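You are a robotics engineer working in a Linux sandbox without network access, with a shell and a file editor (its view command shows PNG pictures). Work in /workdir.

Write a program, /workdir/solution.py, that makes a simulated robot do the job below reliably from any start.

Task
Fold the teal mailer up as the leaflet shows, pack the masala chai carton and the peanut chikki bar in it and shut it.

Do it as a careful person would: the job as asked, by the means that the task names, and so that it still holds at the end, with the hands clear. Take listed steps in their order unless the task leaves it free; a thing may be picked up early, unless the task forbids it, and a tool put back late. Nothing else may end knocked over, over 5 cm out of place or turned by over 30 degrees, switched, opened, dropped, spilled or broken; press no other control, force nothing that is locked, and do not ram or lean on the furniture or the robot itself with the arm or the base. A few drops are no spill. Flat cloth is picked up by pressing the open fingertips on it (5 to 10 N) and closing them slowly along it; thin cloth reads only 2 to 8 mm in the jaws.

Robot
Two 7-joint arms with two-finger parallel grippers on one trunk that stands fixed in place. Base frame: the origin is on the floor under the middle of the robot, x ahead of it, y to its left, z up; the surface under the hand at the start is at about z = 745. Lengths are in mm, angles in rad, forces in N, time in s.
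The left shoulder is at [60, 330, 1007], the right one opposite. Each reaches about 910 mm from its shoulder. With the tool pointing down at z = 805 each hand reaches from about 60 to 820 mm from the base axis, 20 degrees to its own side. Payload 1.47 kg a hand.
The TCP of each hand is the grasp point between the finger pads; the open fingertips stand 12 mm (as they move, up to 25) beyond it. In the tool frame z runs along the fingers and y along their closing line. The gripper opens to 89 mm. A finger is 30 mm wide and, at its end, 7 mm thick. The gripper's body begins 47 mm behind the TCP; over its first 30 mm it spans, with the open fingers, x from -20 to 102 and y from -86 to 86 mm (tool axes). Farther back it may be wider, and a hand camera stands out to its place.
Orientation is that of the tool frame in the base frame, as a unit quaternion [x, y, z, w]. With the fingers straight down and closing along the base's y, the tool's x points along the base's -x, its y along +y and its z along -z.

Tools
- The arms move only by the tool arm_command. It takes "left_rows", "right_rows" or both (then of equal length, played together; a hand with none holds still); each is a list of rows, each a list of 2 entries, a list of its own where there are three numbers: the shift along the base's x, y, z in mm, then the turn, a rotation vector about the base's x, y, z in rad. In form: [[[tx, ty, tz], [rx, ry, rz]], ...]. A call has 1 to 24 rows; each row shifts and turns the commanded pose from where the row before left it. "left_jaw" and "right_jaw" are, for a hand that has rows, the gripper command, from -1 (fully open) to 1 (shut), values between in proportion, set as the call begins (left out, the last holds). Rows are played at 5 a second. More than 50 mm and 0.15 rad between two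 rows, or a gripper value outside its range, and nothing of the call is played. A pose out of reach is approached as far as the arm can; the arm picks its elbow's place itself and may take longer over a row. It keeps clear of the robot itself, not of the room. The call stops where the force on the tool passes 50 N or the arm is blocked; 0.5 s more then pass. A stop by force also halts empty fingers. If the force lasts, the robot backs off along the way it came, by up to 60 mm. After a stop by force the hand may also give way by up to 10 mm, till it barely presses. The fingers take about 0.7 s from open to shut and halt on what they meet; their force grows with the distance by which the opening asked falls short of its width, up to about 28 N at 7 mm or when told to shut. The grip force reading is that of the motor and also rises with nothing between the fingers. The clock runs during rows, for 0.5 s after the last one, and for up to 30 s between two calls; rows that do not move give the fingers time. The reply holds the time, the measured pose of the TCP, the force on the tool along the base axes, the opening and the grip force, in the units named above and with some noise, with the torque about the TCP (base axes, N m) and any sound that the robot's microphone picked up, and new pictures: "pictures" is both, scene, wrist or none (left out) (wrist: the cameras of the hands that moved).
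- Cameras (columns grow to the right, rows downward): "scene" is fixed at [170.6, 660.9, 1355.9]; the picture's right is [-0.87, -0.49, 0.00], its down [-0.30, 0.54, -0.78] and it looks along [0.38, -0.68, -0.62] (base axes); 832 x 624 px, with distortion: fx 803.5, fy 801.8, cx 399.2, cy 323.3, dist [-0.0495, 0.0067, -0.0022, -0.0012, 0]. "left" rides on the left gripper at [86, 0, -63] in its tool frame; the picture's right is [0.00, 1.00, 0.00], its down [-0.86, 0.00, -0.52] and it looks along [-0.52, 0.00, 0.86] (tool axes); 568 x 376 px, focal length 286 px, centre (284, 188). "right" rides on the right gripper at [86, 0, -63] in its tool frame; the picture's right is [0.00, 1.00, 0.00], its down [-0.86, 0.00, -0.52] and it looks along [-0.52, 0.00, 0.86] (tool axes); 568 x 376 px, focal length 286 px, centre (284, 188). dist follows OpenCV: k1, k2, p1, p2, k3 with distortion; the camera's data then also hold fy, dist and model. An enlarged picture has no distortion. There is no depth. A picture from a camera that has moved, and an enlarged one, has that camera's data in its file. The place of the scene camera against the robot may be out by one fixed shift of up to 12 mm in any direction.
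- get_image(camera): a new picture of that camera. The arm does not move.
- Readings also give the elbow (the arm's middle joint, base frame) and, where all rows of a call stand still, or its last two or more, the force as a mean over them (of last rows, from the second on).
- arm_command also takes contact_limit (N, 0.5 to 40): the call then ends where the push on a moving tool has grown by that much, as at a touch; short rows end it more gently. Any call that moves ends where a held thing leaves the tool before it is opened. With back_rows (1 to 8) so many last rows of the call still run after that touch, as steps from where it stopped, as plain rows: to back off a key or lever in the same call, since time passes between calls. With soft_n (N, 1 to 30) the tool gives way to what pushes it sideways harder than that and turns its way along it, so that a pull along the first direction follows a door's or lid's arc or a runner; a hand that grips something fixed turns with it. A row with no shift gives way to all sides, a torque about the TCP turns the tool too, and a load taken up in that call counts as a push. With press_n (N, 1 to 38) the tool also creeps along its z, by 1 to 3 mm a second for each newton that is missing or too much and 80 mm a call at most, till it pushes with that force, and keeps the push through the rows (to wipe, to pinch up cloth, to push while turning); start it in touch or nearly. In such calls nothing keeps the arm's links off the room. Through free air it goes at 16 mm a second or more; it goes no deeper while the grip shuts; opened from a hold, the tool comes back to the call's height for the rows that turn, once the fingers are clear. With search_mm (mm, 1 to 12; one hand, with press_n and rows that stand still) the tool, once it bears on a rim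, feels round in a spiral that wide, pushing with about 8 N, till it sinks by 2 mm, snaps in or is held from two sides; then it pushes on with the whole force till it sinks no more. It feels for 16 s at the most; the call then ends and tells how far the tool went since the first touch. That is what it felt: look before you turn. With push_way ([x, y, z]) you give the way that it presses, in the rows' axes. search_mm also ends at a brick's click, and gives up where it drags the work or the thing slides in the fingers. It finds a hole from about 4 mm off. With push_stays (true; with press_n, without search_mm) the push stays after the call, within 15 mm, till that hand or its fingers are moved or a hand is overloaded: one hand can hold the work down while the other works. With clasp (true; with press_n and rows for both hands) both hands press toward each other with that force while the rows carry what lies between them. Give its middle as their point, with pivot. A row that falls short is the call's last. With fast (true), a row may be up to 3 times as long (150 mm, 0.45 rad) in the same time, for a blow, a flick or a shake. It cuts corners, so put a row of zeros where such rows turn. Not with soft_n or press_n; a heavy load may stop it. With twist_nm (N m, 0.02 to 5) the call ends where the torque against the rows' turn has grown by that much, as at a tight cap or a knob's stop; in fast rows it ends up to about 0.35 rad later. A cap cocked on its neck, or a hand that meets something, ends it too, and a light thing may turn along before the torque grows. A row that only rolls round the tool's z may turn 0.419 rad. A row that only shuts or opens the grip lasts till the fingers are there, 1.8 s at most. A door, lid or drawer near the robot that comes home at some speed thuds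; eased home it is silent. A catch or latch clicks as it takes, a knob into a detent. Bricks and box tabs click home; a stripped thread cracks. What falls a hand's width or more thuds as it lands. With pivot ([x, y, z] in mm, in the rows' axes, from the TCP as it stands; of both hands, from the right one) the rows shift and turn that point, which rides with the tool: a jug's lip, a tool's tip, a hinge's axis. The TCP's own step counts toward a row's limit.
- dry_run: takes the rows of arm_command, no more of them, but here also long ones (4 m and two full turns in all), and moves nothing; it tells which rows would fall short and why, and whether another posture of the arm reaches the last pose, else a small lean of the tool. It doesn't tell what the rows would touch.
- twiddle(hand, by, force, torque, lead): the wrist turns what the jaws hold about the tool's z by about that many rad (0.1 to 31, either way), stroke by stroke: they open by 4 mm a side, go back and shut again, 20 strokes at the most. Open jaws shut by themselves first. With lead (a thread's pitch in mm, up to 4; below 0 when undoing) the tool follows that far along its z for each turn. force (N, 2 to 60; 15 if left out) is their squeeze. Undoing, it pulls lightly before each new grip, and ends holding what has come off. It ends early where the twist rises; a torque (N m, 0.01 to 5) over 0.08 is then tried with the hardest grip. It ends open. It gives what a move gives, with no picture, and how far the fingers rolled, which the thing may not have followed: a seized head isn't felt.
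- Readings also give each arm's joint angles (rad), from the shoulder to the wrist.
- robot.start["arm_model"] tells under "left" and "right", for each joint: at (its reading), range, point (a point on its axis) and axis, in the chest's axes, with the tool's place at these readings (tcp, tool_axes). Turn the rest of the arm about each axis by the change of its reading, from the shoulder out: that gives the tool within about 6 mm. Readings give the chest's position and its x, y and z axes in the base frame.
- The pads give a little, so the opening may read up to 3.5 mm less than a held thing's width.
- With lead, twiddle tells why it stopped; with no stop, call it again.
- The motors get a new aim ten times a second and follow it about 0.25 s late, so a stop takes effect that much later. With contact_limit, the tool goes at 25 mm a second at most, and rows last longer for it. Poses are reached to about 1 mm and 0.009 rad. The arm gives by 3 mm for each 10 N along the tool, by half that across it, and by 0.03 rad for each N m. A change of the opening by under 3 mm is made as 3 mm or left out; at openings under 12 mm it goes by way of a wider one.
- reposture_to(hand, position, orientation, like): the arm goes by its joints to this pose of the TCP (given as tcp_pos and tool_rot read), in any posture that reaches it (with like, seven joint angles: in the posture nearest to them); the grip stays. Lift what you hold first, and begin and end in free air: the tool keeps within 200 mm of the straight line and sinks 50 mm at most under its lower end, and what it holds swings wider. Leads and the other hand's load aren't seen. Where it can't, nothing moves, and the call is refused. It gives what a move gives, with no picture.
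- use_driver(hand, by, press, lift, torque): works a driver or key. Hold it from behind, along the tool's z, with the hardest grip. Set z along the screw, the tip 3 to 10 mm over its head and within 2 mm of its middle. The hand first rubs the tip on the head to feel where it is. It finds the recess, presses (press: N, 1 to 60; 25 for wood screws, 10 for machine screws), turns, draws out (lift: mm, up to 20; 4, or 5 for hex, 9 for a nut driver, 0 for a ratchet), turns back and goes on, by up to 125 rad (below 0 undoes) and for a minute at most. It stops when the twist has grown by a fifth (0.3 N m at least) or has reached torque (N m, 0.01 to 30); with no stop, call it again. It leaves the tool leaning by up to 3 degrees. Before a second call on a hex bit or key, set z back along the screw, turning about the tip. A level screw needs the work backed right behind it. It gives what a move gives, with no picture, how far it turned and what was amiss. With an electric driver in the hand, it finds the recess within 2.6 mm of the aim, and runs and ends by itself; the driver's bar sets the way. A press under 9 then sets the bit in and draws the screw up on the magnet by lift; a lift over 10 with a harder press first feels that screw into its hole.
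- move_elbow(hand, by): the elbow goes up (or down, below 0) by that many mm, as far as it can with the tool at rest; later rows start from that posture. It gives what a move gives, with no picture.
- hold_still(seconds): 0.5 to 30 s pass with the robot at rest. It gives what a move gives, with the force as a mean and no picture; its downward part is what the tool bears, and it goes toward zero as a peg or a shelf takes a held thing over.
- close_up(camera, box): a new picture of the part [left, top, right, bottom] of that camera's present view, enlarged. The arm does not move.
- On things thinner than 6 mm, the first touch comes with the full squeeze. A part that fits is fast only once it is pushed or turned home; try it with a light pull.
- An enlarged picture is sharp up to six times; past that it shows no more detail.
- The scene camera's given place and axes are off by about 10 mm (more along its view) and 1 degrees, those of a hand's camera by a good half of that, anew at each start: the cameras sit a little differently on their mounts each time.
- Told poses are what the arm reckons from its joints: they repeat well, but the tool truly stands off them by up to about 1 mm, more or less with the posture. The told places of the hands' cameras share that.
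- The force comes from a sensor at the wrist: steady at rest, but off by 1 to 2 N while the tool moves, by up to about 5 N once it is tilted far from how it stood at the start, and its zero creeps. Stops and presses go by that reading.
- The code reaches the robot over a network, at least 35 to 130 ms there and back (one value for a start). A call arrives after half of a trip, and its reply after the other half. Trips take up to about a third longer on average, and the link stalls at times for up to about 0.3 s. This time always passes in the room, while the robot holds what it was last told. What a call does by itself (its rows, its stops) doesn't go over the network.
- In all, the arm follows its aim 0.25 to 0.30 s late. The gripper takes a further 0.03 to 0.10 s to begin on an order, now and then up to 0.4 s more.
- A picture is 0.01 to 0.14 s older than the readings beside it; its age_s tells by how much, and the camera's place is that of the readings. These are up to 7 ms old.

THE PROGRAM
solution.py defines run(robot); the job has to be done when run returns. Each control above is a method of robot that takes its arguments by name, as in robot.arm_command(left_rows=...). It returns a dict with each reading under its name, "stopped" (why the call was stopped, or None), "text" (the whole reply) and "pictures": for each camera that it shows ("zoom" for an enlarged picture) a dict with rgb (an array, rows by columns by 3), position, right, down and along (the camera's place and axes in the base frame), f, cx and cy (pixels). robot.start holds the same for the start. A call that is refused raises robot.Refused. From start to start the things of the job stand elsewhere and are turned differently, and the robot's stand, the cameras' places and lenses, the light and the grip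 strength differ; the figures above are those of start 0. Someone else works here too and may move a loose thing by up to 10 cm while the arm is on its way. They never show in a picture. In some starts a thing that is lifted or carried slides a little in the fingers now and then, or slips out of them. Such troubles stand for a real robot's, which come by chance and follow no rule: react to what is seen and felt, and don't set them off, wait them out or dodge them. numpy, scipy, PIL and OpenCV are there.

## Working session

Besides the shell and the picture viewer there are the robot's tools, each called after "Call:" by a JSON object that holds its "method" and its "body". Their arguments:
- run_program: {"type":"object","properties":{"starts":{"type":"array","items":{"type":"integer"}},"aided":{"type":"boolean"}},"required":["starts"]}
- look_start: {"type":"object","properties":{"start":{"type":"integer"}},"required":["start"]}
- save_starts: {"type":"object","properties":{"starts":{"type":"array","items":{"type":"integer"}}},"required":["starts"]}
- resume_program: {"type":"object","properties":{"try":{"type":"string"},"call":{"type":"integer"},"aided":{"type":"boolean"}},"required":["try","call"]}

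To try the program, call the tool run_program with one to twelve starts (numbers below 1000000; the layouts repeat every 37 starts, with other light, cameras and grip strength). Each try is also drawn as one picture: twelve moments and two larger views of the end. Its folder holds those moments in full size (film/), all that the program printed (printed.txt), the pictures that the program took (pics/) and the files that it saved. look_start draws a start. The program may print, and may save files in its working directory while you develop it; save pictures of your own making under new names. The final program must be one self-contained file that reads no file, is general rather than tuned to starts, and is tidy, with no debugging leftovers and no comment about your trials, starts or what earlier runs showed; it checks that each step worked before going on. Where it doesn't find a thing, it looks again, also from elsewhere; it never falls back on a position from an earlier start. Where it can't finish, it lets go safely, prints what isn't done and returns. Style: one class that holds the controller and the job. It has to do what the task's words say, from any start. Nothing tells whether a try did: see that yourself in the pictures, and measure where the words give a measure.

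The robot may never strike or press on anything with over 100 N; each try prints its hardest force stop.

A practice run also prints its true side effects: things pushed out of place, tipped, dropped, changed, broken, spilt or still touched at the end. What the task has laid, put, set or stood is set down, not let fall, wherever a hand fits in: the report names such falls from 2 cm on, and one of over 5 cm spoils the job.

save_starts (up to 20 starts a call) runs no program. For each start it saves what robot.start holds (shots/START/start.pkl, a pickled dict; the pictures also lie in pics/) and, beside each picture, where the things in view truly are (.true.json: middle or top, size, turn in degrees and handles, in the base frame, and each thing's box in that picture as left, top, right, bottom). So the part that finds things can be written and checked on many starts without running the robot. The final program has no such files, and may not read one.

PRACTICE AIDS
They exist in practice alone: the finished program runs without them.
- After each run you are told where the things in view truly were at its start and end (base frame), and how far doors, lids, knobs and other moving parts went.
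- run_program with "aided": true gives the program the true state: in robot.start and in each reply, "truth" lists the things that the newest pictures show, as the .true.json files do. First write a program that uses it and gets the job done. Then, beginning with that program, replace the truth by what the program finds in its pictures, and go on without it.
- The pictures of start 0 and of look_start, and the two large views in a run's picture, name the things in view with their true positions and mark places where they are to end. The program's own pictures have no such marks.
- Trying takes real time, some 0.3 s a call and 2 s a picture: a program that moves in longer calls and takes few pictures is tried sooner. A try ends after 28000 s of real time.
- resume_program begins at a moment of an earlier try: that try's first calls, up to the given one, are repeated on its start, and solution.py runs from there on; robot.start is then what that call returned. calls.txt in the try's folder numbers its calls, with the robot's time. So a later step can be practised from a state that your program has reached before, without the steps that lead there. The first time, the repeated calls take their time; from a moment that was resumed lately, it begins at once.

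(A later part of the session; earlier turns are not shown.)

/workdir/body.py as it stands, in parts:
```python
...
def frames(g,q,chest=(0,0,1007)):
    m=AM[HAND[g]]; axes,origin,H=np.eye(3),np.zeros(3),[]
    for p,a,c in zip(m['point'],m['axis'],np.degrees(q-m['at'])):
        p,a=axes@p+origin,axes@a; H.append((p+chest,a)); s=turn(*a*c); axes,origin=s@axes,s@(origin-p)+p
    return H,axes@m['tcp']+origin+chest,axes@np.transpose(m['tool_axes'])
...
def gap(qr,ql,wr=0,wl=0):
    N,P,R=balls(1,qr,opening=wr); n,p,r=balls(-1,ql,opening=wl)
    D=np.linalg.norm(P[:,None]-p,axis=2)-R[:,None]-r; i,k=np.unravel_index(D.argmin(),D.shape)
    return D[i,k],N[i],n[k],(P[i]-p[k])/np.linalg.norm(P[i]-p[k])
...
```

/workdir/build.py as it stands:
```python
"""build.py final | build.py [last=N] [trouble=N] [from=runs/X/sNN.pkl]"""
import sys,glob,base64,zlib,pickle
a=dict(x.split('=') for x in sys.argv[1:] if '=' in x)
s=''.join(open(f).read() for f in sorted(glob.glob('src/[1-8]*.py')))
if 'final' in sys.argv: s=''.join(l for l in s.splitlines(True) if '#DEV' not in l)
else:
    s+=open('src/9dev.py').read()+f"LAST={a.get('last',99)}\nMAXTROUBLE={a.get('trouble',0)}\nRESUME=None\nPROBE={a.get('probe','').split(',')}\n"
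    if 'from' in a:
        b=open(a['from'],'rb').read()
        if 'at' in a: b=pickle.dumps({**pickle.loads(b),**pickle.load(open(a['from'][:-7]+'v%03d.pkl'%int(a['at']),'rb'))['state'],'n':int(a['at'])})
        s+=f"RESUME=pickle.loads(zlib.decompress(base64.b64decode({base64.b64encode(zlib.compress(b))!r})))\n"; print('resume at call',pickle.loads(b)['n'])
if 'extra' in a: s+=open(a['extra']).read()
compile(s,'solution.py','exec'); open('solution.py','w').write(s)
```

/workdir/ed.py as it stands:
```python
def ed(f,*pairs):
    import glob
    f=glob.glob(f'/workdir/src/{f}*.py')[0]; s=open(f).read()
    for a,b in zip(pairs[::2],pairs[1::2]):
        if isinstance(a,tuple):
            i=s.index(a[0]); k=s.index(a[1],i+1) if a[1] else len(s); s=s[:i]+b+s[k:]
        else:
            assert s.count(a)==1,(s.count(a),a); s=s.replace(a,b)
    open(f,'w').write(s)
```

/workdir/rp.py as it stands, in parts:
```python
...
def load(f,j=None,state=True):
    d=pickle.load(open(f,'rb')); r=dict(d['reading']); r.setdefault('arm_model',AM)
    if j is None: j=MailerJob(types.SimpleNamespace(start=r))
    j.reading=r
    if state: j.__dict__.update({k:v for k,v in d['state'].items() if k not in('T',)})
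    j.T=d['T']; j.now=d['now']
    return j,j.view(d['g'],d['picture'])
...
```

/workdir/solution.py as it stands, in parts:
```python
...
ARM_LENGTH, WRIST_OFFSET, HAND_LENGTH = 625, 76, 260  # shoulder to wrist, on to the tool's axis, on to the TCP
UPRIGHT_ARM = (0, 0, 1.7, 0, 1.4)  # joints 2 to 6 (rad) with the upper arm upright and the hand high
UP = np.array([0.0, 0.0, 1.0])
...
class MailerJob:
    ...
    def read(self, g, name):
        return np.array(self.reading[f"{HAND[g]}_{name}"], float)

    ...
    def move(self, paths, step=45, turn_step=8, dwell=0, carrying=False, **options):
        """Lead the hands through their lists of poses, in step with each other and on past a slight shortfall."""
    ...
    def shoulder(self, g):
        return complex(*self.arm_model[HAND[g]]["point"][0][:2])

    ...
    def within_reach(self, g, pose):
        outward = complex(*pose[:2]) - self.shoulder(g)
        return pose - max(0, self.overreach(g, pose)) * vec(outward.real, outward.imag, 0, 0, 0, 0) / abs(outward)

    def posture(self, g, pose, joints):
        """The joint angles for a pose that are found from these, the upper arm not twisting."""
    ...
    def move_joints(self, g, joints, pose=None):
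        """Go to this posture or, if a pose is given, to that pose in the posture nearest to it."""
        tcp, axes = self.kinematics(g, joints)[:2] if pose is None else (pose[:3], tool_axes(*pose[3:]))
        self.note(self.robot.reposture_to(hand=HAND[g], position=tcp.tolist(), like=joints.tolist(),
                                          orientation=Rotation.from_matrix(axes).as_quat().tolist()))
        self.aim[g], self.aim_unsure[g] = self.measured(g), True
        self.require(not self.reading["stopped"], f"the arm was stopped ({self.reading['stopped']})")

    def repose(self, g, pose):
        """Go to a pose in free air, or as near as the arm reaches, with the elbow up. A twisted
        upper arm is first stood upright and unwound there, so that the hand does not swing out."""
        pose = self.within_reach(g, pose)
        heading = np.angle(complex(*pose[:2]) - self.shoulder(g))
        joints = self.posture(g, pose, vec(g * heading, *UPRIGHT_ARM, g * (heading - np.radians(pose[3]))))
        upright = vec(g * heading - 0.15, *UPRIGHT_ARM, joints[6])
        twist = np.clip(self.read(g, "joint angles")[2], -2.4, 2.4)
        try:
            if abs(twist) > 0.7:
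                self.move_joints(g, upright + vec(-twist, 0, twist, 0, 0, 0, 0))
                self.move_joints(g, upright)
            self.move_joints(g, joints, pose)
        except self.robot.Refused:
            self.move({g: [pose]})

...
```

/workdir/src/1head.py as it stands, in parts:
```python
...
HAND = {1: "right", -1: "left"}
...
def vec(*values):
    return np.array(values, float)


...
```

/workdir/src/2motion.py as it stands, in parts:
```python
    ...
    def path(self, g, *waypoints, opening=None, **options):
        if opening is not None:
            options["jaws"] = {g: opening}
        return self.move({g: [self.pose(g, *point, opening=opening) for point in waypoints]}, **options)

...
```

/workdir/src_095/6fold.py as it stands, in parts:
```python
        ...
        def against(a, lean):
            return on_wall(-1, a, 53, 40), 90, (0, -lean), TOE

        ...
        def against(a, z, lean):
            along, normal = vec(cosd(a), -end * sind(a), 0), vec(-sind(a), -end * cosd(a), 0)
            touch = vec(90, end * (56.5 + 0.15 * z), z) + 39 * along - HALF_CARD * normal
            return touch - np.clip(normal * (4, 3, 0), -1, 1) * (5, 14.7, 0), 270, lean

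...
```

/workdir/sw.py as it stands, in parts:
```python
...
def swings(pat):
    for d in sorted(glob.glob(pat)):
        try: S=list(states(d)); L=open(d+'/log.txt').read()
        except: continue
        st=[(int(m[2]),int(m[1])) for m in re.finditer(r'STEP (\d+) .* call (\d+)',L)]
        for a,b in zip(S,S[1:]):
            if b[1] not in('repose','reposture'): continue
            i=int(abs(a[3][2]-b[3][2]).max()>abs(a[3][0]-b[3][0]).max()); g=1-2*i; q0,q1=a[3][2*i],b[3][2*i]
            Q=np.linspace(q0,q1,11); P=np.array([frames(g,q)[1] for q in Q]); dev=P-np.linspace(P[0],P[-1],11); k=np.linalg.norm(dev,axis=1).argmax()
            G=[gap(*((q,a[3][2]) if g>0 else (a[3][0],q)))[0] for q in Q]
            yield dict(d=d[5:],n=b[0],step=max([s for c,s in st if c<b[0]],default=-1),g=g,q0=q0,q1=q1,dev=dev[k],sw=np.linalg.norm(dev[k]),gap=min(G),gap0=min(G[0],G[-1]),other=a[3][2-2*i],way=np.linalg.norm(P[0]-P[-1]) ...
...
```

```bash
cd /workdir && python3 - <<'E'
from ed import ed
ed('6','''        self.path(g, against(136, 12), against(150, 10), step=2, dwell=20)
''','''        for angle, lean, dwell in [(136, 12, 0), (143, 11, 0), (150, 10, 0), (150, 10, 17)]:
            self.path(g, against(angle, lean), step=2, dwell=dwell)
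''')
E
python3 build.py trouble=9
```

```text
(no output)
```

Call:
{"method": "run_program", "body": {"starts": [1083,1068,1065]}}

```text
start 1083: the program ran to its end; ended at 653 s after 342 calls; force stops 0; side effects: none; picture: runs/100_start1083/film.png
truly, at the start (base frame, mm): teal mailer middle [490.0, -145.0, 746.0], turned 23.0 degrees; masala chai carton middle [648.0, 185.0, 755.0], turned -177.0 degrees; teal mailer inside top [488.0, -141.0, 748.0], turned 23.0 degrees; peanut chikki bar middle [654.0, -408.0, 753.0], turned 127.0 degrees; teal mailer left front ear middle [417.0, -269.0, 746.0], turned to -0.0 degrees (shut 90.0, open 0.0); teal mailer left inner wall middle [311.0, -219.0, 746.0], turned to -0.0 degrees (shut 90.0, open 0.0); teal mailer left wall top middle [342.0, -206.0, 746.0], turned to -0.0 degrees (shut 90.0, open 0.0); teal mailer left outer wall middle [375.0, -193.0, 746.0], turned to -0.0 degrees (shut 90.0, open 0.0); teal mailer front wall middle [524.0, -226.0, 746.0], turned to 0.0 degrees (shut 90.0, open 0.0); teal mailer left back ear middle [351.0, -109.0, 746.0], turned to 0.0 degrees (shut 90.0, open 0.0); teal mailer back wall middle [456.0, -63.0, 746.0], turned to -0.0 degrees (shut 90.0, open 0.0); teal mailer left lid wing middle [326.0, -24.0, 746.0], turned to 0.0 degrees (shut 90.0, open 0.0); steel gathiya die middle [433.0, -598.0, 767.0], turned -7.0 degrees; teal mailer right front ear middle [629.0, -180.0, 746.0], turned to -0.0 degrees (shut 90.0, open 0.0)
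truly, at the end (base frame, mm): teal mailer middle [480.0, 2.0, 746.0], turned -97.0 degrees; teal mailer left wall top middle [490.0, 91.0, 810.0], turned to 83.8 degrees (shut 90.0, open 0.0); teal mailer right wall top middle [470.0, -88.0, 810.0], turned to 85.3 degrees (shut 90.0, open 0.0); teal mailer left outer wall middle [491.0, 95.0, 778.0], turned to 89.6 degrees (shut 90.0, open 0.0); teal mailer left lid wing middle [490.0, 81.0, 784.0], turned to 96.4 degrees (shut 90.0, open 0.0); teal mailer left inner wall middle [490.0, 88.0, 779.0], turned to 95.5 degrees (shut 90.0, open 0.0); teal mailer right outer wall middle [470.0, -91.0, 778.0], turned to 89.6 degrees (shut 90.0, open 0.0); teal mailer right lid wing middle [472.0, -77.0, 784.0], turned to 95.9 degrees (shut 90.0, open 0.0); teal mailer right inner wall middle [470.0, -84.0, 779.0], turned to 94.0 degrees (shut 90.0, open 0.0); teal mailer lid middle [481.0, 2.0, 807.0], turned to 91.5 degrees (shut 90.0, open 0.0); teal mailer back wall middle [536.0, -5.0, 778.0], turned to 90.9 degrees (shut 90.0, open 0.0); teal mailer tuck flap middle [427.0, 8.0, 777.0], turned to 88.1 degrees (shut 90.0, open 0.0); teal mailer front wall middle [424.0, 8.0, 778.0], turned to 89.5 degrees (shut 90.0, open 0.0)
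truly, parts that move: teal mailer left front ear turns from 90 (shut) to 0 (open) degrees: -0 at the start, -26.5 to 162.1 on the way, 89.5 at the end; teal mailer left inner wall turns from 90 (shut) to 0 (open) degrees: -0 at the start, -0 to 108.6 on the way, 95.5 at the end; teal mailer left wall top turns from 90 (shut) to 0 (open) degrees: -0 at the start, -0.2 to 99 on the way, 83.8 at the end; teal mailer left outer wall turns from 90 (shut) to 0 (open) degrees: -0 at the start, -0.3 to 90.4 on the way, 89.6 at the end; teal mailer front wall turns from 90 (shut) to 0 (open) degrees: 0 at the start, 0 to 146 on the way, 89.5 at the end; teal mailer left back ear turns from 90 (shut) to 0 (open) degrees: 0 at the start, -41.1 to 158.9 on the way, 89.5 at the end; teal mailer back wall turns from 90 (shut) to 0 (open) degrees: -0 at the start, -0 to 151.6 on the way, 90.9 at the end; teal mailer left lid wing turns from 90 (shut) to 0 (open) degrees: 0 at the start, 0 to 166.7 on the way, 96.4 at the end
The mailer is folded, packed and shut.

start 1068: the program ran to its end; ended at 628 s after 327 calls; force stops 0; side effects: none; picture: runs/100_start1068/film.png
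truly, at the start (base frame, mm): teal mailer middle [567.0, -124.0, 746.0], turned -112.0 degrees; masala chai carton middle [747.0, 143.0, 755.0], turned 135.0 degrees; teal mailer inside top [571.0, -125.0, 748.0], turned -112.0 degrees; peanut chikki bar middle [661.0, -342.0, 753.0], turned -100.0 degrees; teal mailer right inner wall middle [494.0, -304.0, 746.0], turned to 0.0 degrees (shut 90.0, open 0.0); teal mailer right wall top middle [507.0, -272.0, 746.0], turned to 0.0 degrees (shut 90.0, open 0.0); teal mailer right outer wall middle [520.0, -240.0, 746.0], turned to -0.0 degrees (shut 90.0, open 0.0); teal mailer right back ear middle [604.0, -263.0, 746.0], turned to 0.0 degrees (shut 90.0, open 0.0); teal mailer right front ear middle [443.0, -198.0, 746.0], turned to -0.0 degrees (shut 90.0, open 0.0); teal mailer right lid wing middle [689.0, -287.0, 746.0], turned to 0.0 degrees (shut 90.0, open 0.0); teal mailer back wall middle [649.0, -157.0, 746.0], turned to -0.0 degrees (shut 90.0, open 0.0); teal mailer front wall middle [486.0, -91.0, 746.0], turned to 0.0 degrees (shut 90.0, open 0.0); teal mailer lid middle [729.0, -190.0, 746.0], turned to -0.0 degrees (shut 90.0, open 0.0); steel gathiya die middle [459.0, -597.0, 767.0], turned -14.0 degrees; teal mailer left outer wall middle [614.0, -8.0, 746.0], turned to -0.0 degrees (shut 90.0, open 0.0); teal mailer left back ear middle [691.0, -50.0, 746.0], turned to 0.0 degrees (shut 90.0, open 0.0)
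truly, at the end (base frame, mm): teal mailer right wall top middle [513.0, -106.0, 810.0], turned to 85.0 degrees (shut 90.0, open 0.0); teal mailer left wall top middle [562.0, 68.0, 810.0], turned to 83.0 degrees (shut 90.0, open 0.0); teal mailer right outer wall middle [512.0, -109.0, 778.0], turned to 89.6 degrees (shut 90.0, open 0.0); teal mailer right lid wing middle [517.0, -97.0, 784.0], turned to 94.4 degrees (shut 90.0, open 0.0); teal mailer left outer wall middle [563.0, 71.0, 778.0], turned to 89.6 degrees (shut 90.0, open 0.0); teal mailer left lid wing middle [560.0, 58.0, 784.0], turned to 94.1 degrees (shut 90.0, open 0.0); teal mailer right inner wall middle [514.0, -102.0, 779.0], turned to 94.3 degrees (shut 90.0, open 0.0); teal mailer left inner wall middle [561.0, 64.0, 779.0], turned to 96.3 degrees (shut 90.0, open 0.0); teal mailer lid middle [538.0, -19.0, 807.0], turned to 91.5 degrees (shut 90.0, open 0.0); teal mailer back wall middle [591.0, -34.0, 778.0], turned to 90.9 degrees (shut 90.0, open 0.0); teal mailer tuck flap middle [486.0, -4.0, 777.0], turned to 88.1 degrees (shut 90.0, open 0.0); teal mailer front wall middle [483.0, -4.0, 778.0], turned to 89.4 degrees (shut 90.0, open 0.0)
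truly, parts that move: teal mailer right inner wall turns from 90 (shut) to 0 (open) degrees: 0 at the start, 0 to 106.7 on the way, 94.3 at the end; teal mailer right wall top turns from 90 (shut) to 0 (open) degrees: 0 at the start, 0 to 98.9 on the way, 85 at the end; teal mailer right outer wall turns from 90 (shut) to 0 (open) degrees: -0 at the start, -0 to 90.4 on the way, 89.6 at the end; teal mailer right back ear turns from 90 (shut) to 0 (open) degrees: 0 at the start, -41.2 to 166.5 on the way, 89.5 at the end; teal mailer right front ear turns from 90 (shut) to 0 (open) degrees: -0 at the start, -26.6 to 162 on the way, 89.5 at the end; teal mailer right lid wing turns from 90 (shut) to 0 (open) degrees: 0 at the start, 0 to 164.1 on the way, 94.4 at the end; teal mailer back wall turns from 90 (shut) to 0 (open) degrees: -0 at the start, -0 to 151.6 on the way, 90.9 at the end; teal mailer front wall turns from 90 (shut) to 0 (open) degrees: 0 at the start, 0 to 146.1 on the way, 89.4 at the end
The mailer is folded, packed and shut.

start 1065: the program ran to its end; ended at 614 s after 321 calls; force stops 0; side effects: none; picture: runs/100_start1065/film.png
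truly, at the start (base frame, mm): teal mailer middle [463.0, 126.0, 746.0], turned -68.0 degrees; masala chai carton middle [582.0, 377.0, 755.0], turned 124.0 degrees; teal mailer inside top [467.0, 128.0, 748.0], turned -68.0 degrees; peanut chikki bar middle [730.0, -60.0, 753.0], turned 59.0 degrees; teal mailer right inner wall middle [535.0, -54.0, 746.0], turned to 0.0 degrees (shut 90.0, open 0.0); teal mailer right wall top middle [523.0, -22.0, 746.0], turned to 0.0 degrees (shut 90.0, open 0.0); teal mailer right outer wall middle [510.0, 10.0, 746.0], turned to -0.0 degrees (shut 90.0, open 0.0); teal mailer right front ear middle [425.0, -13.0, 746.0], turned to -0.0 degrees (shut 90.0, open 0.0); teal mailer left back ear middle [501.0, 265.0, 746.0], turned to 0.0 degrees (shut 90.0, open 0.0); teal mailer right back ear middle [586.0, 52.0, 746.0], turned to 0.0 degrees (shut 90.0, open 0.0); teal mailer left wall top middle [403.0, 275.0, 746.0], turned to 0.0 degrees (shut 90.0, open 0.0); teal mailer left inner wall middle [391.0, 307.0, 746.0], turned to 0.0 degrees (shut 90.0, open 0.0); teal mailer left outer wall middle [416.0, 242.0, 746.0], turned to -0.0 degrees (shut 90.0, open 0.0); teal mailer left lid wing middle [586.0, 289.0, 746.0], turned to 0.0 degrees (shut 90.0, open 0.0); steel gathiya die middle [554.0, -336.0, 767.0], turned 8.0 degrees; teal mailer back wall middle [545.0, 159.0, 746.0], turned to -0.0 degrees (shut 90.0, open 0.0)
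truly, at the end (base frame, mm): teal mailer middle [461.0, 64.0, 746.0], turned -81.0 degrees; teal mailer right wall top middle [476.0, -25.0, 810.0], turned to 86.7 degrees (shut 90.0, open 0.0); teal mailer left wall top middle [446.0, 153.0, 810.0], turned to 84.5 degrees (shut 90.0, open 0.0); teal mailer right outer wall middle [476.0, -28.0, 778.0], turned to 89.6 degrees (shut 90.0, open 0.0); teal mailer right lid wing middle [475.0, -14.0, 784.0], turned to 94.9 degrees (shut 90.0, open 0.0); teal mailer left outer wall middle [446.0, 157.0, 778.0], turned to 89.6 degrees (shut 90.0, open 0.0); teal mailer left lid wing middle [449.0, 144.0, 784.0], turned to 93.8 degrees (shut 90.0, open 0.0); teal mailer right inner wall middle [475.0, -21.0, 779.0], turned to 92.6 degrees (shut 90.0, open 0.0); teal mailer left inner wall middle [447.0, 150.0, 779.0], turned to 94.8 degrees (shut 90.0, open 0.0); teal mailer lid middle [462.0, 64.0, 807.0], turned to 91.4 degrees (shut 90.0, open 0.0); teal mailer back wall middle [516.0, 73.0, 778.0], turned to 90.9 degrees (shut 90.0, open 0.0); teal mailer tuck flap middle [408.0, 56.0, 777.0], turned to 88.1 degrees (shut 90.0, open 0.0); teal mailer front wall middle [405.0, 55.0, 778.0], turned to 89.4 degrees (shut 90.0, open 0.0); steel gathiya die middle [554.0, -336.0, 767.0], turned 8.0 degrees; die rest middle [599.0, -330.0, 755.0], turned -82.0 degrees; brass sev die middle [645.0, -324.0, 767.0], turned 8.0 degrees
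truly, parts that move: teal mailer right inner wall turns from 90 (shut) to 0 (open) degrees: 0 at the start, 0 to 108.9 on the way, 92.6 at the end; teal mailer right wall top turns from 90 (shut) to 0 (open) degrees: 0 at the start, -0.1 to 99.2 on the way, 86.7 at the end; teal mailer right outer wall turns from 90 (shut) to 0 (open) degrees: -0 at the start, -0.5 to 90.4 on the way, 89.6 at the end; teal mailer right front ear turns from 90 (shut) to 0 (open) degrees: -0 at the start, -27.7 to 164.8 on the way, 89.6 at the end; teal mailer left back ear turns from 90 (shut) to 0 (open) degrees: 0 at the start, -57.1 to 165.7 on the way, 89.5 at the end; teal mailer right back ear turns from 90 (shut) to 0 (open) degrees: 0 at the start, -57.1 to 159.6 on the way, 89.5 at the end; teal mailer left wall top turns from 90 (shut) to 0 (open) degrees: 0 at the start, 0 to 99.2 on the way, 84.5 at the end; teal mailer left inner wall turns from 90 (shut) to 0 (open) degrees: 0 at the start, 0 to 109.2 on the way, 94.8 at the end
The mailer is folded, packed and shut.
```

```bash
cd /workdir && for d in runs/100*; do echo $d; cat $d/printed.txt; grep '!' $d/log.txt | cut -c1-200; done; python3 sw.py 'runs/100*' | cut -c1-200
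```

```text
runs/100_start1065
The mailer is folded, packed and shut.
   ! 149 ['stopped in row 4 (right hand): the held thing left the tool; the commanded pose is now the measured one']
   ! 156 ['heard: click, click']
   ! 188 ['heard: click, click']
runs/100_start1068
The mailer is folded, packed and shut.
   ! 159 ['heard: click, click']
   ! 189 ['heard: click, click']
runs/100_start1083
The mailer is folded, packed and shut.
   ! 172 ['heard: click, click']
   ! 204 ['heard: click, click']Traceback (most recent call last):
  File "/workdir/sw.py", line 14, in <module>
    R=list(swings(sys.argv[1])); pickle.dump(R,open('v/sw.pkl','wb')); print(len(R),np.percentile([r['sw'] for r in R],[50,75,90,97,99,100]))
                                                                                    ~~~~~~~~~~~~~^^^^^^^^^^^^^^^^^^^^^^^^^^^^^^^^^^^^^^^^^^^
    return _quantile_unchecked(
        a, q, axis, out, overwrite_input, method, keepdims, weights)
    return _ureduce(a,
                    func=_quantile_ureduce_func,
    ...<5 lines>...
                    overwrite_input=overwrite_input,
                    method=method)
    r = func(a, **kwargs)
    result = _quantile(arr,
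                       quantiles=q,
    ...<2 lines>...
                       out=out,
                       weights=wgt)
    slices_having_nans = np.isnan(arr[-1, ...])
                                  ~~~^^^^^^^^^
IndexError: index -1 is out of bounds for axis 0 with size 0
```

```bash
cd /workdir && sed -i "s/not in('repose','reposture')/not in('repose','reposture','move_joints')/" sw.py && python3 sw.py 'runs/100*' | cut -c1-200; grep -B1 move_joints runs/100_start1083/q.txt | sed -n '20,60p' | cut -c1-170
```

```text
126 [ 4.9 14.7 23.8 47.7 62.  75.3]
0 10 swing [13. 49. 64.] j3 [0.8 1.1 1.2] gap 220
2 1 swing [0. 0. 0.] j3 [0.6 0.6 0.6] gap 195
3 3 swing [2. 2. 2.] j3 [0.3 0.3 0.3] gap 282
4 7 swing [ 8. 21. 23.] j3 [0.9 1.  1. ] gap 312
5 8 swing [ 3. 13. 15.] j3 [0.6 0.7 0.7] gap 168
6 5 swing [ 4. 37. 56.] j3 [2.3 2.5 2.7] gap 140
7 15 swing [ 4. 22. 31.] j3 [0.8 1.1 1.2] gap 120
8 9 swing [ 7. 18. 25.] j3 [0.8 1.2 1.2] gap 166
9 21 swing [ 7. 23. 48.] j3 [0.9 1.2 1.2] gap 109
10 12 swing [ 3. 25. 75.] j3 [0.9 2.3 2.5] gap 128
11 6 swing [ 5. 18. 21.] j3 [0.1 0.1 0.1] gap 129
12 3 swing [24. 38. 41.] j3 [0.1 0.1 0.1] gap 137
14 6 swing [0. 1. 2.] j3 [0.1 0.3 0.4] gap 214
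15 3 swing [4. 6. 7.] j3 [0.4 0.5 0.5] gap 155
16 6 swing [3. 6. 8.] j3 [0.4 0.5 0.5] gap 145
17 4 swing [1. 4. 5.] j3 [0.4 0.6 0.6] gap 262
18 7 swing [11. 25. 26.] j3 [0.7 1.7 1.7] gap 281
100_start1065 196 10 -1 [ 2.5  0.  -2.3  1.7  0.   1.4 -2.2] [ 0.5 -0.6  0.   2.5 -0.1  1.1 -2.2] [  3. -10. -75.] 146 160
100_start1068 5 0 -1 [-0.1  0.2 -0.5  1.4  0.1  1.5  2.5] [ 0.4 -0.3 -0.   2.  -0.   1.5 -2.4] [ 59. -24.   3.] 220 220
100_start1083 113 6 1 [-1.9 -0.   2.3  1.7 -0.   1.4 -2. ] [ 0.6 -0.4  0.   2.4 -0.2  1.  -2. ] [  5.   6. -56.] 140 170
100_start1068 165 9 -1 [ 2.2 -1.1 -1.2  2.1 -1.1  1.5 -1.9] [ 1.4  0.  -1.2  1.7  0.   1.4 -2.7] [-17.  36.  26.] 161 161
100_start1083 2 0 1 [ 1.4 -0.9 -0.7  2.1 -0.5  1.8 -2.4] [ 0.4 -0.3  0.   2.   0.   1.5 -2.4] [-24.  -5.  41.] 453 453
100_start1068 141 9 -1 [ 2.2 -1.1 -1.2  2.1 -1.1  1.5 -1.9] [ 1.4 -0.  -1.1  1.7 -0.   1.4 -2.7] [-17.  35.  26.] 159 159
100_start1083 3 0 -1 [-1.1 -0.3  0.5  1.9  0.1  1.5  2.5] [ 0.4 -0.3  0.   2.  -0.   1.5 -2.4] [43. -4.  3.] 220 220
100_start1083 245 12 1 [ 0.6 -0.1 -0.1  2.  -0.   1.3 -2.2] [-0.1  0.4 -0.   1.3  0.   1.4  2.4] [26. 30. 12.] 137 158
100_start1083 145 9 1 [ 0.3 -0.5  0.3  2.4 -0.   1.   1.8] [ 0.7 -0.4 -0.   2.4 -0.2  1.  -2. ] [-1. -0.  3.] 109 155
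100_start1068 132 9 1 [ 0.3 -0.3  0.2  2.3 -0.1  1.   1.9] [ 0.6 -0.3 -0.   2.3 -0.2  1.  -2. ] [-0. -0.  1.] 110 155
100_start1065 128 9 -1 [ 0.1 -0.7  0.3  2.5  0.1  1.1  1.5] [ 0.5 -0.6 -0.   2.5 -0.1  1.1 -2.2] [-1.  0.  4.] 110 155
100_start1065 105 7 1 [ 0.4 -0.3  0.2  2.3 -0.   1.   1.6] [ 0.7 -0.3 -0.   2.3 -0.1  1.  -2.3] [-0. -0.  1.] 120 166
100_start1065 169 10 -1 [ 0.4 -0.6  0.1  2.5 -0.1  1.1 -1.4] [ 0.5 -0.6  0.   2.5 -0.1  1.1 -2.2] [-0.  0.  0.] 128 128
100_start1083 217 11 -1 [ 0.4 -0.4  0.1  2.4 -0.1  1.  -1.7] [ 0.5 -0.4 -0.   2.4 -0.1  1.  -2.4] [-0.  0.  0.] 129 129
103 move_joints 353 [0.614, -0.421, -0.005, 2.389, -0.154, 1.019, -2.105] [   2. -372. 1296.] [0.147, 0.391, 0.393, 2.255, 0.714, 0.419, 1.335] [ 212.  287. 1259.]
--
110 park 798 [-1.958, 0.482, 2.681, 2.379, -0.415, 1.107, -1.805] [  46. -426. 1288.] [0.147, 0.391, 0.393, 2.255, 0.714, 0.419, 1.335] [ 212.  287. 1259.]
111 move_joints 353 [-1.888, 0.0, 2.311, 1.702, -0.005, 1.4, -2.005] [ 108. -309. 1300.] [0.147, 0.391, 0.393, 2.255, 0.714, 0.419, 1.335] [ 212.  287. 1259.]
112 move_joints 353 [-1.888, -0.002, 2.311, 1.698, -0.003, 1.4, -2.007] [ 108. -308. 1300.] [0.147, 0.391, 0.393, 2.255, 0.714, 0.419, 1.335] [ 212.  287. 1259.]
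113 move_joints 353 [0.642, -0.433, 0.002, 2.395, -0.164, 1.044, -2.011] [  -0. -375. 1295.] [0.147, 0.391, 0.393, 2.255, 0.714, 0.419, 1.335] [ 212.  287. 1259.]
115 park 798 [0.66, -0.354, -0.51, 2.375, 0.468, 0.944, -2.295] [  30. -386. 1298.] [0.147, 0.391, 0.393, 2.255, 0.714, 0.419, 1.335] [ 212.  287. 1259.]
116 move_joints 353 [0.122, -0.305, -0.026, 2.361, 0.653, 1.03, 1.489] [  23. -336. 1302.] [0.147, 0.391, 0.393, 2.255, 0.714, 0.417, 1.335] [ 212.  287. 1259.]
--
121 park 798 [0.295, 0.34, 0.328, 2.334, 0.97, 0.264, 1.401] [ 194. -272. 1267.] [0.12, -0.401, 0.335, 2.361, 0.082, 0.969, 1.363] [ -11.  321. 1296.]
122 move_joints 353 [0.295, 0.34, 0.328, 2.334, 0.969, 0.265, 1.401] [ 194. -272. 1267.] [0.518, -0.372, -0.021, 2.358, -0.091, 0.967, -2.501] [  11.  359. 1299.]
--
128 park 798 [0.295, 0.34, 0.328, 2.332, 0.969, 0.264, 1.401] [ 194. -272. 1267.] [1.634, -0.71, -0.916, 2.325, -0.723, 1.201, -1.979] [ 112.  494. 1250.]
129 move_joints 353 [0.295, 0.34, 0.328, 2.334, 0.97, 0.264, 1.401] [ 194. -272. 1267.] [1.203, 0.003, -0.892, 1.698, 0.003, 1.4, -2.492] [ 110.  313. 1300.]
130 move_joints 353 [0.293, 0.34, 0.328, 2.332, 0.97, 0.264, 1.401] [ 194. -272. 1267.] [1.204, 0.0, -0.89, 1.702, 0.0, 1.398, -2.489] [ 110.  314. 1300.]
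131 move_joints 353 [0.295, 0.34, 0.328, 2.332, 0.97, 0.264, 1.401] [ 194. -272. 1267.] [0.513, -0.382, -0.014, 2.367, -0.091, 0.97, -2.482] [   7.  360. 1298.]
--
138 park 798 [0.293, 0.342, 0.328, 2.332, 0.97, 0.265, 1.4] [ 194. -272. 1266.] [1.374, -0.538, -0.747, 2.342, -0.524, 1.077, -2.133] [  72.  452. 1278.]
139 move_joints 353 [0.293, 0.342, 0.328, 2.332, 0.97, 0.265, 1.4] [ 194. -272. 1266.] [1.063, 0.0, -0.749, 1.698, 0.0, 1.401, -2.484] [ 110.  314. 1300.]
140 move_joints 353 [0.293, 0.342, 0.328, 2.332, 0.97, 0.265, 1.4] [ 194. -272. 1266.] [1.063, 0.002, -0.747, 1.698, 0.0, 1.401, -2.484] [ 110.  313. 1300.]
141 move_joints 353 [0.293, 0.342, 0.328, 2.332, 0.97, 0.265, 1.4] [ 194. -272. 1266.] [0.51, -0.38, -0.009, 2.367, -0.094, 0.967, -2.478] [   8.  360. 1299.]
--
144 park 798 [0.293, -0.452, 0.307, 2.395, -0.003, 1.026, 1.791] [ -24. -339. 1292.] [0.511, -0.379, -0.009, 2.365, -0.094, 0.969, -2.478] [   8.  360. 1299.]
145 move_joints 353 [0.672, -0.429, -0.024, 2.393, -0.18, 1.038, -2.005] [   3. -377. 1295.] [0.511, -0.379, -0.01, 2.365, -0.093, 0.969, -2.478] [   8.  360. 1299.]
--
153 park 798 [0.857, 0.182, -0.222, 2.475, 1.346, 0.408, -2.025] [ 136. -259. 1286.] [1.471, -0.597, -0.801, 2.344, -0.595, 1.121, -2.049] [  84.  468. 1270.]
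154 move_joints 353 [0.857, 0.183, -0.222, 2.475, 1.346, 0.408, -2.025] [ 137. -259. 1286.] [1.098, 0.0, -0.771, 1.7, -0.002, 1.398, -2.461] [ 110.  313. 1300.]
155 move_joints 353 [0.857, 0.183, -0.222, 2.475, 1.346, 0.408, -2.025] [ 137. -259. 1286.] [1.098, 0.0, -0.773, 1.7, 0.0, 1.398, -2.459] [ 110.  313. 1300.]
156 move_joints 353 [0.857, 0.183, -0.222, 2.475, 1.346, 0.408, -2.025] [ 137. -259. 1286.] [0.522, -0.386, -0.007, 2.37, -0.098, 0.97, -2.447] [   7.  361. 1298.]
--
177 park 798 [0.841, 0.182, -0.216, 2.473, 1.333, 0.421, -2.032] [ 137. -260. 1286.] [1.634, -0.698, -0.908, 2.325, -0.714, 1.203, -1.963] [ 111.  491. 1252.]
178 move_joints 353 [0.841, 0.182, -0.216, 2.475, 1.333, 0.421, -2.032] [ 137. -260. 1286.] [1.187, -0.002, -0.866, 1.702, 0.002, 1.398, -2.47] [ 110.  314. 1300.]
179 move_joints 353 [0.841, 0.182, -0.216, 2.475, 1.333, 0.421, -2.032] [ 137. -260. 1286.] [1.189, -0.003, -0.866, 1.703, 0.0, 1.396, -2.468] [ 109.  314. 1300.]
180 move_joints 353 [0.841, 0.182, -0.215, 2.475, 1.333, 0.421, -2.032] [ 137. -260. 1286.] [0.515, -0.386, -0.005, 2.37, -0.093, 0.969, -2.457] [   7.  360. 1298.]
--
184 park 798 [0.579, -0.443, 0.044, 2.407, -0.138, 1.03, -1.278] [  -7. -371. 1294.] [0.518, -0.384, -0.01, 2.37, -0.091, 0.969, -2.468] [   7.  361. 1298.]
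185 move_joints 353 [0.632, -0.435, 0.0, 2.4, -0.162, 1.035, -2.051] [  -1. -375. 1295.] [0.518, -0.384, -0.01, 2.37, -0.091, 0.967, -2.468] [   7.  361. 1298.]
--
209 park 798 [1.623, -0.679, -0.789, 2.363, -0.688, 1.255, -1.618] [ 105. -483. 1258.] [0.55, 0.218, -0.047, 2.398, 1.045, 0.578, -2.1] [ 159.  272. 1282.]
210 move_joints 353 [1.148, -0.002, -0.742, 1.703, 0.0, 1.396, -2.059] [ 108. -310. 1300.] [0.55, 0.218, -0.047, 2.398, 1.045, 0.578, -2.1] [ 159.  272. 1282.]
211 move_joints 353 [1.15, -0.003, -0.742, 1.705, -0.002, 1.395, -2.059] [ 108. -310. 1300.] [0.55, 0.218, -0.047, 2.398, 1.045, 0.578, -2.098] [ 159.  272. 1282.]
```

```bash
cd /workdir && python3 sw.py 'runs/0[678]*' >/dev/null; cat > t3.py <<'E'
from sw import *
R=[r for r in pickle.load(open('v/sw.pkl','rb')) if r['step']>=0 and abs(r['q0'][2])>0.7 and abs(r['q1'][2])<.3]
print(len(R))
for k,cl,out in [(1,2.4,.15),(1,2.4,0),(1,2.0,0),(.9,3,0),(.8,3,0),(.7,3,0),(.8,3,.15)]:
  O=[]
  for r in R:
    g=r['g']; tcp=frames(g,r['q1'])[1]; sh=np.array(AM[HAND[g]]['point'][0]); h=np.arctan2(*(tcp-sh)[1::-1])
    up=vec(g*h-out,0,0,1.7,0,1.4,r['q1'][6]); tw=np.clip(k*r['q0'][2],-cl,cl); a=up+tw*vec(-1,0,1,0,0,0,0)
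    W=[r['q0'],a,r['q1']]; sw=[];sink=[];G=[]
    for q0,q1 in zip(W,W[1:]):
        Q=np.linspace(q0,q1,9); P=np.array([frames(g,q)[1] for q in Q]); sw.append(np.linalg.norm(P-np.linspace(P[0],P[-1],9),axis=1).max()); sink.append(min(P[0,2],P[-1,2])-P[:,2].min())
        G+=[gap(*((q,r['other']) if g>0 else (r['other'],q)))[0] for q in Q]
    O.append((*sw,*sink,abs(a[0]),-min(G)))
  O=np.array(O); print(k,cl,out,O.max(0),np.percentile(O,90,axis=0))
E
python3 t3.py
```

```text
309
1 2.4 0.15 [  56.   101.3    0.    58.5    2.8 -101.4] [  32.5   55.4    0.     1.9    2.  -135.4]
1 2.4 0 [ 62.7  99.7   0.   58.5   3.  -77.2] [  31.9   55.3    0.     1.9    2.  -124.1]
1 2.0 0 [ 62.7  69.3   0.   27.9   2.6 -84.4] [  31.9   39.1    0.     1.9    2.  -129.9]
0.9 3 0 [ 71.3  94.6   5.   53.9   2.8 -75.8] [  38.1   46.4    0.     0.4    1.9 -124.2]
0.8 3 0 [ 80.5  74.4  18.7  33.9   2.5 -79.7] [  44.9   37.5    0.     0.     1.7 -127.4]
0.7 3 0 [ 89.9  56.1  36.7  14.7   2.3 -82. ] [  56.    28.9    0.     0.     1.6 -126.8]
0.8 3 0.15 [  74.5   75.6   18.7   33.9    2.4 -100.6] [  43.3   37.9    0.     0.     1.6 -135.6]
```

```bash
cd /workdir && sed -i 's/for k,cl,out in .*/for k,cl,out in [(1,1.9,.15)]:/' t3.py && python3 t3.py && python3 - <<'E'
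from ed import ed
ed('2',('    def repose(self, g, pose):',None),'''    def repose(self, g, pose):
        """Go to a pose in free air, or as near as the arm reaches, with the elbow up. A twisted
        upper arm is stood upright first, so that the hand does not swing out as it unwinds."""
        pose = self.within_reach(g, pose)
        heading = np.angle(complex(*pose[:2]) - self.shoulder(g))
        joints = self.posture(g, pose, vec(g * heading, 0, 0, *HIGH_HAND, g * (heading - np.radians(pose[3]))))
        twist = np.clip(self.read(g, "joint angles")[2], -1.9, 1.9)
        try:
            if abs(twist) > 0.7:
                self.move_joints(g, vec(g * heading - 0.15 - twist, 0, twist, *HIGH_HAND, joints[6]))
            self.move_joints(g, joints, pose)
        except self.robot.Refused:
            self.move({g: [pose]})

''')
ed('1',('UPRIGHT_ARM =','UP = np'),'HIGH_HAND = (1.7, 0, 1.4)  # joints 4 to 6 (rad) that, with the upper arm upright, hold the hand high\n')
E
python3 build.py final && awk 'length>120' solution.py; grep -n "DEV\|UPRIGHT_ARM" solution.py; diff solution.py good_095.py | head -80
```

```text
309
1 1.9 0.15 [  56.    63.7    1.1   20.5    2.3 -100.1] [  34.    35.8    0.     0.3    1.8 -136.6]
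21d20
< HIGH_HAND = (1.7, 0, 1.4)  # joints 4 to 6 (rad) that, with the upper arm upright, hold the hand high
340,341c339,343
<     def posture(self, g, pose, joints):
<         """The joint angles for a pose that are found from these, the upper arm not twisting."""
---
>     def repose(self, g, pose):
>         """Go to a pose in free air, or as near as the arm reaches, with the elbow up."""
>         pose = self.within_reach(g, pose)
>         heading = np.angle(complex(*pose[:2]) - self.shoulder(g))
>         joints = vec(g * heading, 0, 0, 1.7, 0, 1.4, g * (heading - np.radians(pose[3])))
347,364c349,351
<             joints = joints + change * 0.4 / max(0.4, abs(change).max())
<         return np.clip(joints, *np.transpose(self.arm_model[HAND[g]]["range"]))
< 
<     def move_joints(self, g, joints, pose=None):
<         """Go to this posture or, if a pose is given, to that pose in the posture nearest to it."""
<         tcp, axes = self.kinematics(g, joints)[:2] if pose is None else (pose[:3], tool_axes(*pose[3:]))
<         self.note(self.robot.reposture_to(hand=HAND[g], position=tcp.tolist(), like=joints.tolist(),
<                                           orientation=Rotation.from_matrix(axes).as_quat().tolist()))
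<         self.aim[g], self.aim_unsure[g] = self.measured(g), True
<         self.require(not self.reading["stopped"], f"the arm was stopped ({self.reading['stopped']})")
< 
<     def repose(self, g, pose):
<         """Go to a pose in free air, or as near as the arm reaches, with the elbow up. A twisted
<         upper arm is stood upright first, so that the hand does not swing out as it unwinds."""
<         pose = self.within_reach(g, pose)
<         heading = np.angle(complex(*pose[:2]) - self.shoulder(g))
<         joints = self.posture(g, pose, vec(g * heading, 0, 0, *HIGH_HAND, g * (heading - np.radians(pose[3]))))
<         twist = np.clip(self.read(g, "joint angles")[2], -1.9, 1.9)
---
>             joints += change * 0.4 / max(0.4, abs(change).max())
>         joints = np.clip(joints, *np.transpose(self.arm_model[HAND[g]]["range"]))
>         orientation = Rotation.from_matrix(tool_axes(*pose[3:])).as_quat()
366,368c353,355
<             if abs(twist) > 0.7:
<                 self.move_joints(g, vec(g * heading - 0.15 - twist, 0, twist, *HIGH_HAND, joints[6]))
<             self.move_joints(g, joints, pose)
---
>             self.note(self.robot.reposture_to(hand=HAND[g], position=pose[:3].tolist(),
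>                                               orientation=orientation.tolist(), like=joints.tolist()))
>             self.aim[g], self.aim_unsure[g] = self.measured(g), True
913,914c900
<         for angle, lean, dwell in [(136, 12, 0), (143, 11, 0), (150, 10, 0), (150, 10, 17)]:
<             self.path(g, against(angle, lean), step=2, dwell=dwell)
---
>         self.path(g, against(136, 12), against(150, 10), step=2, dwell=20)
```

Call:
{"method": "run_program", "body": {"starts": [1047,1048,1049,1050,1051,1052,1053,1054,1055,1056,1057,1058]}}

```text
start 1047: the program ran to its end; ended at 770 s after 401 calls; force stops 1, the hardest at 50 N; side effects: none; picture: runs/101_start1047/film.png
truly, at the start (base frame, mm): teal mailer middle [475.0, -18.0, 746.0], turned -109.0 degrees; masala chai carton middle [479.0, 277.0, 755.0], turned -63.0 degrees; teal mailer inside top [479.0, -19.0, 748.0], turned -109.0 degrees; peanut chikki bar middle [570.0, -272.0, 753.0], turned -136.0 degrees; teal mailer right inner wall middle [412.0, -201.0, 746.0], turned to 0.0 degrees (shut 90.0, open 0.0); teal mailer right wall top middle [423.0, -169.0, 746.0], turned to 0.0 degrees (shut 90.0, open 0.0); teal mailer right outer wall middle [434.0, -136.0, 746.0], turned to -0.0 degrees (shut 90.0, open 0.0); teal mailer left front ear middle [430.0, 119.0, 746.0], turned to -0.0 degrees (shut 90.0, open 0.0); teal mailer right back ear middle [519.0, -154.0, 746.0], turned to 0.0 degrees (shut 90.0, open 0.0); teal mailer right front ear middle [355.0, -98.0, 746.0], turned to -0.0 degrees (shut 90.0, open 0.0); teal mailer left wall top middle [527.0, 134.0, 746.0], turned to 0.0 degrees (shut 90.0, open 0.0); teal mailer left inner wall middle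 [538.0, 166.0, 746.0], turned to 0.0 degrees (shut 90.0, open 0.0); teal mailer left outer wall middle [515.0, 101.0, 746.0], turned to -0.0 degrees (shut 90.0, open 0.0); teal mailer front wall middle [392.0, 11.0, 746.0], turned to 0.0 degrees (shut 90.0, open 0.0); teal mailer right lid wing middle [606.0, -174.0, 746.0], turned to 0.0 degrees (shut 90.0, open 0.0); teal mailer back wall middle [558.0, -46.0, 746.0], turned to -0.0 degrees (shut 90.0, open 0.0)
truly, at the end (base frame, mm): teal mailer left wall top middle [509.0, 91.0, 810.0], turned to 84.2 degrees (shut 90.0, open 0.0); teal mailer right wall top middle [475.0, -86.0, 810.0], turned to 83.2 degrees (shut 90.0, open 0.0); teal mailer left outer wall middle [510.0, 94.0, 778.0], turned to 89.6 degrees (shut 90.0, open 0.0); teal mailer left lid wing middle [508.0, 81.0, 784.0], turned to 95.2 degrees (shut 90.0, open 0.0); teal mailer left inner wall middle [508.0, 87.0, 779.0], turned to 95.1 degrees (shut 90.0, open 0.0); teal mailer right outer wall middle [474.0, -89.0, 778.0], turned to 89.6 degrees (shut 90.0, open 0.0); teal mailer right lid wing middle [478.0, -76.0, 784.0], turned to 94.7 degrees (shut 90.0, open 0.0); teal mailer right inner wall middle [475.0, -82.0, 779.0], turned to 96.1 degrees (shut 90.0, open 0.0); teal mailer lid middle [492.0, 3.0, 807.0], turned to 91.4 degrees (shut 90.0, open 0.0); teal mailer back wall middle [547.0, -8.0, 778.0], turned to 90.9 degrees (shut 90.0, open 0.0); teal mailer tuck flap middle [439.0, 13.0, 777.0], turned to 88.1 degrees (shut 90.0, open 0.0); teal mailer front wall middle [436.0, 14.0, 778.0], turned to 89.4 degrees (shut 90.0, open 0.0); steel gathiya die middle [369.0, -498.0, 767.0], turned -13.0 degrees; brass sev die middle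 [458.0, -519.0, 767.0], turned -13.0 degrees; die rest middle [414.0, -509.0, 755.0], turned -103.0 degrees
truly, parts that move: teal mailer right inner wall turns from 90 (shut) to 0 (open) degrees: 0 at the start, 0 to 109.3 on the way, 96.1 at the end; teal mailer right wall top turns from 90 (shut) to 0 (open) degrees: 0 at the start, 0 to 99.1 on the way, 83.2 at the end; teal mailer right outer wall turns from 90 (shut) to 0 (open) degrees: -0 at the start, -0 to 90.4 on the way, 89.6 at the end; teal mailer left front ear turns from 90 (shut) to 0 (open) degrees: -0 at the start, -28.3 to 163.8 on the way, 89.5 at the end; teal mailer right back ear turns from 90 (shut) to 0 (open) degrees: 0 at the start, -39.8 to 166.6 on the way, 89.5 at the end; teal mailer right front ear turns from 90 (shut) to 0 (open) degrees: -0 at the start, -28.3 to 163.9 on the way, 89.5 at the end; teal mailer left wall top turns from 90 (shut) to 0 (open) degrees: 0 at the start, -0.3 to 99 on the way, 84.2 at the end; teal mailer left inner wall turns from 90 (shut) to 0 (open) degrees: 0 at the start, 0 to 108.7 on the way, 95.1 at the end
Trouble in folding up the front wall: the arm was stopped (stopped in row 4 (left hand): the force on the tool passed its limit at 50 N (the readings are from after the stop); the commanded pose is now the measured one).
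Trouble in rolling the left side wall: the tabs did not click in.
The mailer is folded, packed and shut.

start 1048: the program ran to its end; ended at 625 s after 321 calls; force stops 0; side effects: none; picture: runs/101_start1048/film.png
truly, at the start (base frame, mm): teal mailer middle [501.0, -71.0, 746.0], turned -88.0 degrees; masala chai carton middle [713.0, 207.0, 755.0], turned -19.0 degrees; teal mailer inside top [505.0, -70.0, 748.0], turned -88.0 degrees; peanut chikki bar middle [578.0, -376.0, 753.0], turned 127.0 degrees; teal mailer right inner wall middle [508.0, -265.0, 746.0], turned to 0.0 degrees (shut 90.0, open 0.0); teal mailer right wall top middle [507.0, -230.0, 746.0], turned to 0.0 degrees (shut 90.0, open 0.0); teal mailer right outer wall middle [506.0, -196.0, 746.0], turned to -0.0 degrees (shut 90.0, open 0.0); teal mailer right front ear middle [419.0, -189.0, 746.0], turned to -0.0 degrees (shut 90.0, open 0.0); teal mailer right back ear middle [592.0, -182.0, 746.0], turned to 0.0 degrees (shut 90.0, open 0.0); teal mailer front wall middle [413.0, -74.0, 746.0], turned to 0.0 degrees (shut 90.0, open 0.0); teal mailer back wall middle [589.0, -67.0, 746.0], turned to -0.0 degrees (shut 90.0, open 0.0); teal mailer right lid wing middle [680.0, -169.0, 747.0], turned to 0.0 degrees (shut 90.0, open 0.0); steel gathiya die middle [478.0, -568.0, 767.0], turned 0.0 degrees; teal mailer lid middle [675.0, -64.0, 747.0], turned to 0.0 degrees (shut 90.0, open 0.0); die rest middle [524.0, -568.0, 755.0], turned -90.0 degrees; brass sev die middle [570.0, -568.0, 767.0], turned 0.0 degrees
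truly, at the end (base frame, mm): teal mailer left wall top middle [470.0, 92.0, 810.0], turned to 85.1 degrees (shut 90.0, open 0.0); teal mailer right wall top middle [479.0, -88.0, 810.0], turned to 85.4 degrees (shut 90.0, open 0.0); teal mailer left outer wall middle [470.0, 95.0, 778.0], turned to 89.6 degrees (shut 90.0, open 0.0); teal mailer left lid wing middle [472.0, 82.0, 784.0], turned to 93.8 degrees (shut 90.0, open 0.0); teal mailer right outer wall middle [480.0, -92.0, 778.0], turned to 89.6 degrees (shut 90.0, open 0.0); teal mailer left inner wall middle [470.0, 88.0, 779.0], turned to 94.2 degrees (shut 90.0, open 0.0); teal mailer right lid wing middle [480.0, -77.0, 784.0], turned to 97.4 degrees (shut 90.0, open 0.0); teal mailer lid middle [475.0, 2.0, 807.0], turned to 91.4 degrees (shut 90.0, open 0.0); teal mailer back wall middle [531.0, 5.0, 778.0], turned to 91.0 degrees (shut 90.0, open 0.0); teal mailer tuck flap middle [421.0, -1.0, 777.0], turned to 88.1 degrees (shut 90.0, open 0.0); teal mailer front wall middle [418.0, -1.0, 778.0], turned to 89.4 degrees (shut 90.0, open 0.0); leaflet middle [882.0, -127.0, 878.0], turned -96.0 degrees; steel gathiya die middle [478.0, -568.0, 767.0], turned 0.0 degrees
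truly, parts that move: teal mailer right inner wall turns from 90 (shut) to 0 (open) degrees: 0 at the start, 0 to 109.1 on the way, 93.9 at the end; teal mailer right wall top turns from 90 (shut) to 0 (open) degrees: 0 at the start, -0.2 to 99 on the way, 85.4 at the end; teal mailer right outer wall turns from 90 (shut) to 0 (open) degrees: -0 at the start, -0.6 to 90.4 on the way, 89.6 at the end; teal mailer right front ear turns from 90 (shut) to 0 (open) degrees: -0 at the start, -25.9 to 163.7 on the way, 89.5 at the end; teal mailer right back ear turns from 90 (shut) to 0 (open) degrees: 0 at the start, -43.2 to 158.8 on the way, 89.5 at the end; teal mailer front wall turns from 90 (shut) to 0 (open) degrees: 0 at the start, 0 to 145.8 on the way, 89.4 at the end; teal mailer back wall turns from 90 (shut) to 0 (open) degrees: -0 at the start, -0 to 152.1 on the way, 91 at the end; teal mailer right lid wing turns from 90 (shut) to 0 (open) degrees: 0 at the start, 0 to 168.1 on the way, 97.4 at the end
The mailer is folded, packed and shut.

start 1049: the program ran to its end; ended at 622 s after 316 calls; force stops 0; side effects: none; picture: runs/101_start1049/film.png
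truly, at the start (base frame, mm): teal mailer middle [475.0, 133.0, 746.0], turned -93.0 degrees; masala chai carton middle [646.0, 397.0, 755.0], turned -128.0 degrees; teal mailer inside top [479.0, 133.0, 748.0], turned -93.0 degrees; peanut chikki bar middle [660.0, -248.0, 753.0], turned -52.0 degrees; teal mailer right inner wall middle [464.0, -61.0, 746.0], turned to 0.0 degrees (shut 90.0, open 0.0); teal mailer right wall top middle [466.0, -27.0, 746.0], turned to 0.0 degrees (shut 90.0, open 0.0); teal mailer right outer wall middle [468.0, 8.0, 746.0], turned to -0.0 degrees (shut 90.0, open 0.0); teal mailer right back ear middle [555.0, 13.0, 746.0], turned to 0.0 degrees (shut 90.0, open 0.0); teal mailer right front ear middle [382.0, 23.0, 746.0], turned to -0.0 degrees (shut 90.0, open 0.0); teal mailer right lid wing middle [644.0, 18.0, 746.0], turned to 0.0 degrees (shut 90.0, open 0.0); teal mailer back wall middle [563.0, 128.0, 746.0], turned to -0.0 degrees (shut 90.0, open 0.0); teal mailer left front ear middle [395.0, 252.0, 746.0], turned to -0.0 degrees (shut 90.0, open 0.0); steel gathiya die middle [614.0, -347.0, 767.0], turned 12.0 degrees; teal mailer front wall middle [387.0, 138.0, 746.0], turned to 0.0 degrees (shut 90.0, open 0.0); teal mailer lid middle [649.0, 123.0, 746.0], turned to -0.0 degrees (shut 90.0, open 0.0); teal mailer left outer wall middle [482.0, 258.0, 746.0], turned to -0.0 degrees (shut 90.0, open 0.0)
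truly, at the end (base frame, mm): teal mailer middle [493.0, 2.0, 746.0], turned -77.0 degrees; teal mailer left wall top middle [473.0, 90.0, 810.0], turned to 85.0 degrees (shut 90.0, open 0.0); teal mailer right wall top middle [512.0, -86.0, 810.0], turned to 86.6 degrees (shut 90.0, open 0.0); teal mailer left outer wall middle [473.0, 93.0, 778.0], turned to 89.6 degrees (shut 90.0, open 0.0); teal mailer left lid wing middle [477.0, 81.0, 784.0], turned to 93.4 degrees (shut 90.0, open 0.0); teal mailer left inner wall middle [474.0, 86.0, 779.0], turned to 94.3 degrees (shut 90.0, open 0.0); teal mailer right outer wall middle [513.0, -89.0, 778.0], turned to 89.6 degrees (shut 90.0, open 0.0); teal mailer right lid wing middle [511.0, -75.0, 784.0], turned to 96.5 degrees (shut 90.0, open 0.0); teal mailer right inner wall middle [512.0, -82.0, 779.0], turned to 92.8 degrees (shut 90.0, open 0.0); teal mailer lid middle [493.0, 2.0, 807.0], turned to 91.4 degrees (shut 90.0, open 0.0); teal mailer back wall middle [548.0, 14.0, 778.0], turned to 90.9 degrees (shut 90.0, open 0.0); steel gathiya die middle [614.0, -347.0, 767.0], turned 12.0 degrees; teal mailer tuck flap middle [440.0, -9.0, 777.0], turned to 88.1 degrees (shut 90.0, open 0.0); teal mailer front wall middle [437.0, -10.0, 778.0], turned to 89.4 degrees (shut 90.0, open 0.0); die rest middle [659.0, -337.0, 755.0], turned -78.0 degrees; brass sev die middle [704.0, -327.0, 767.0], turned 12.0 degrees
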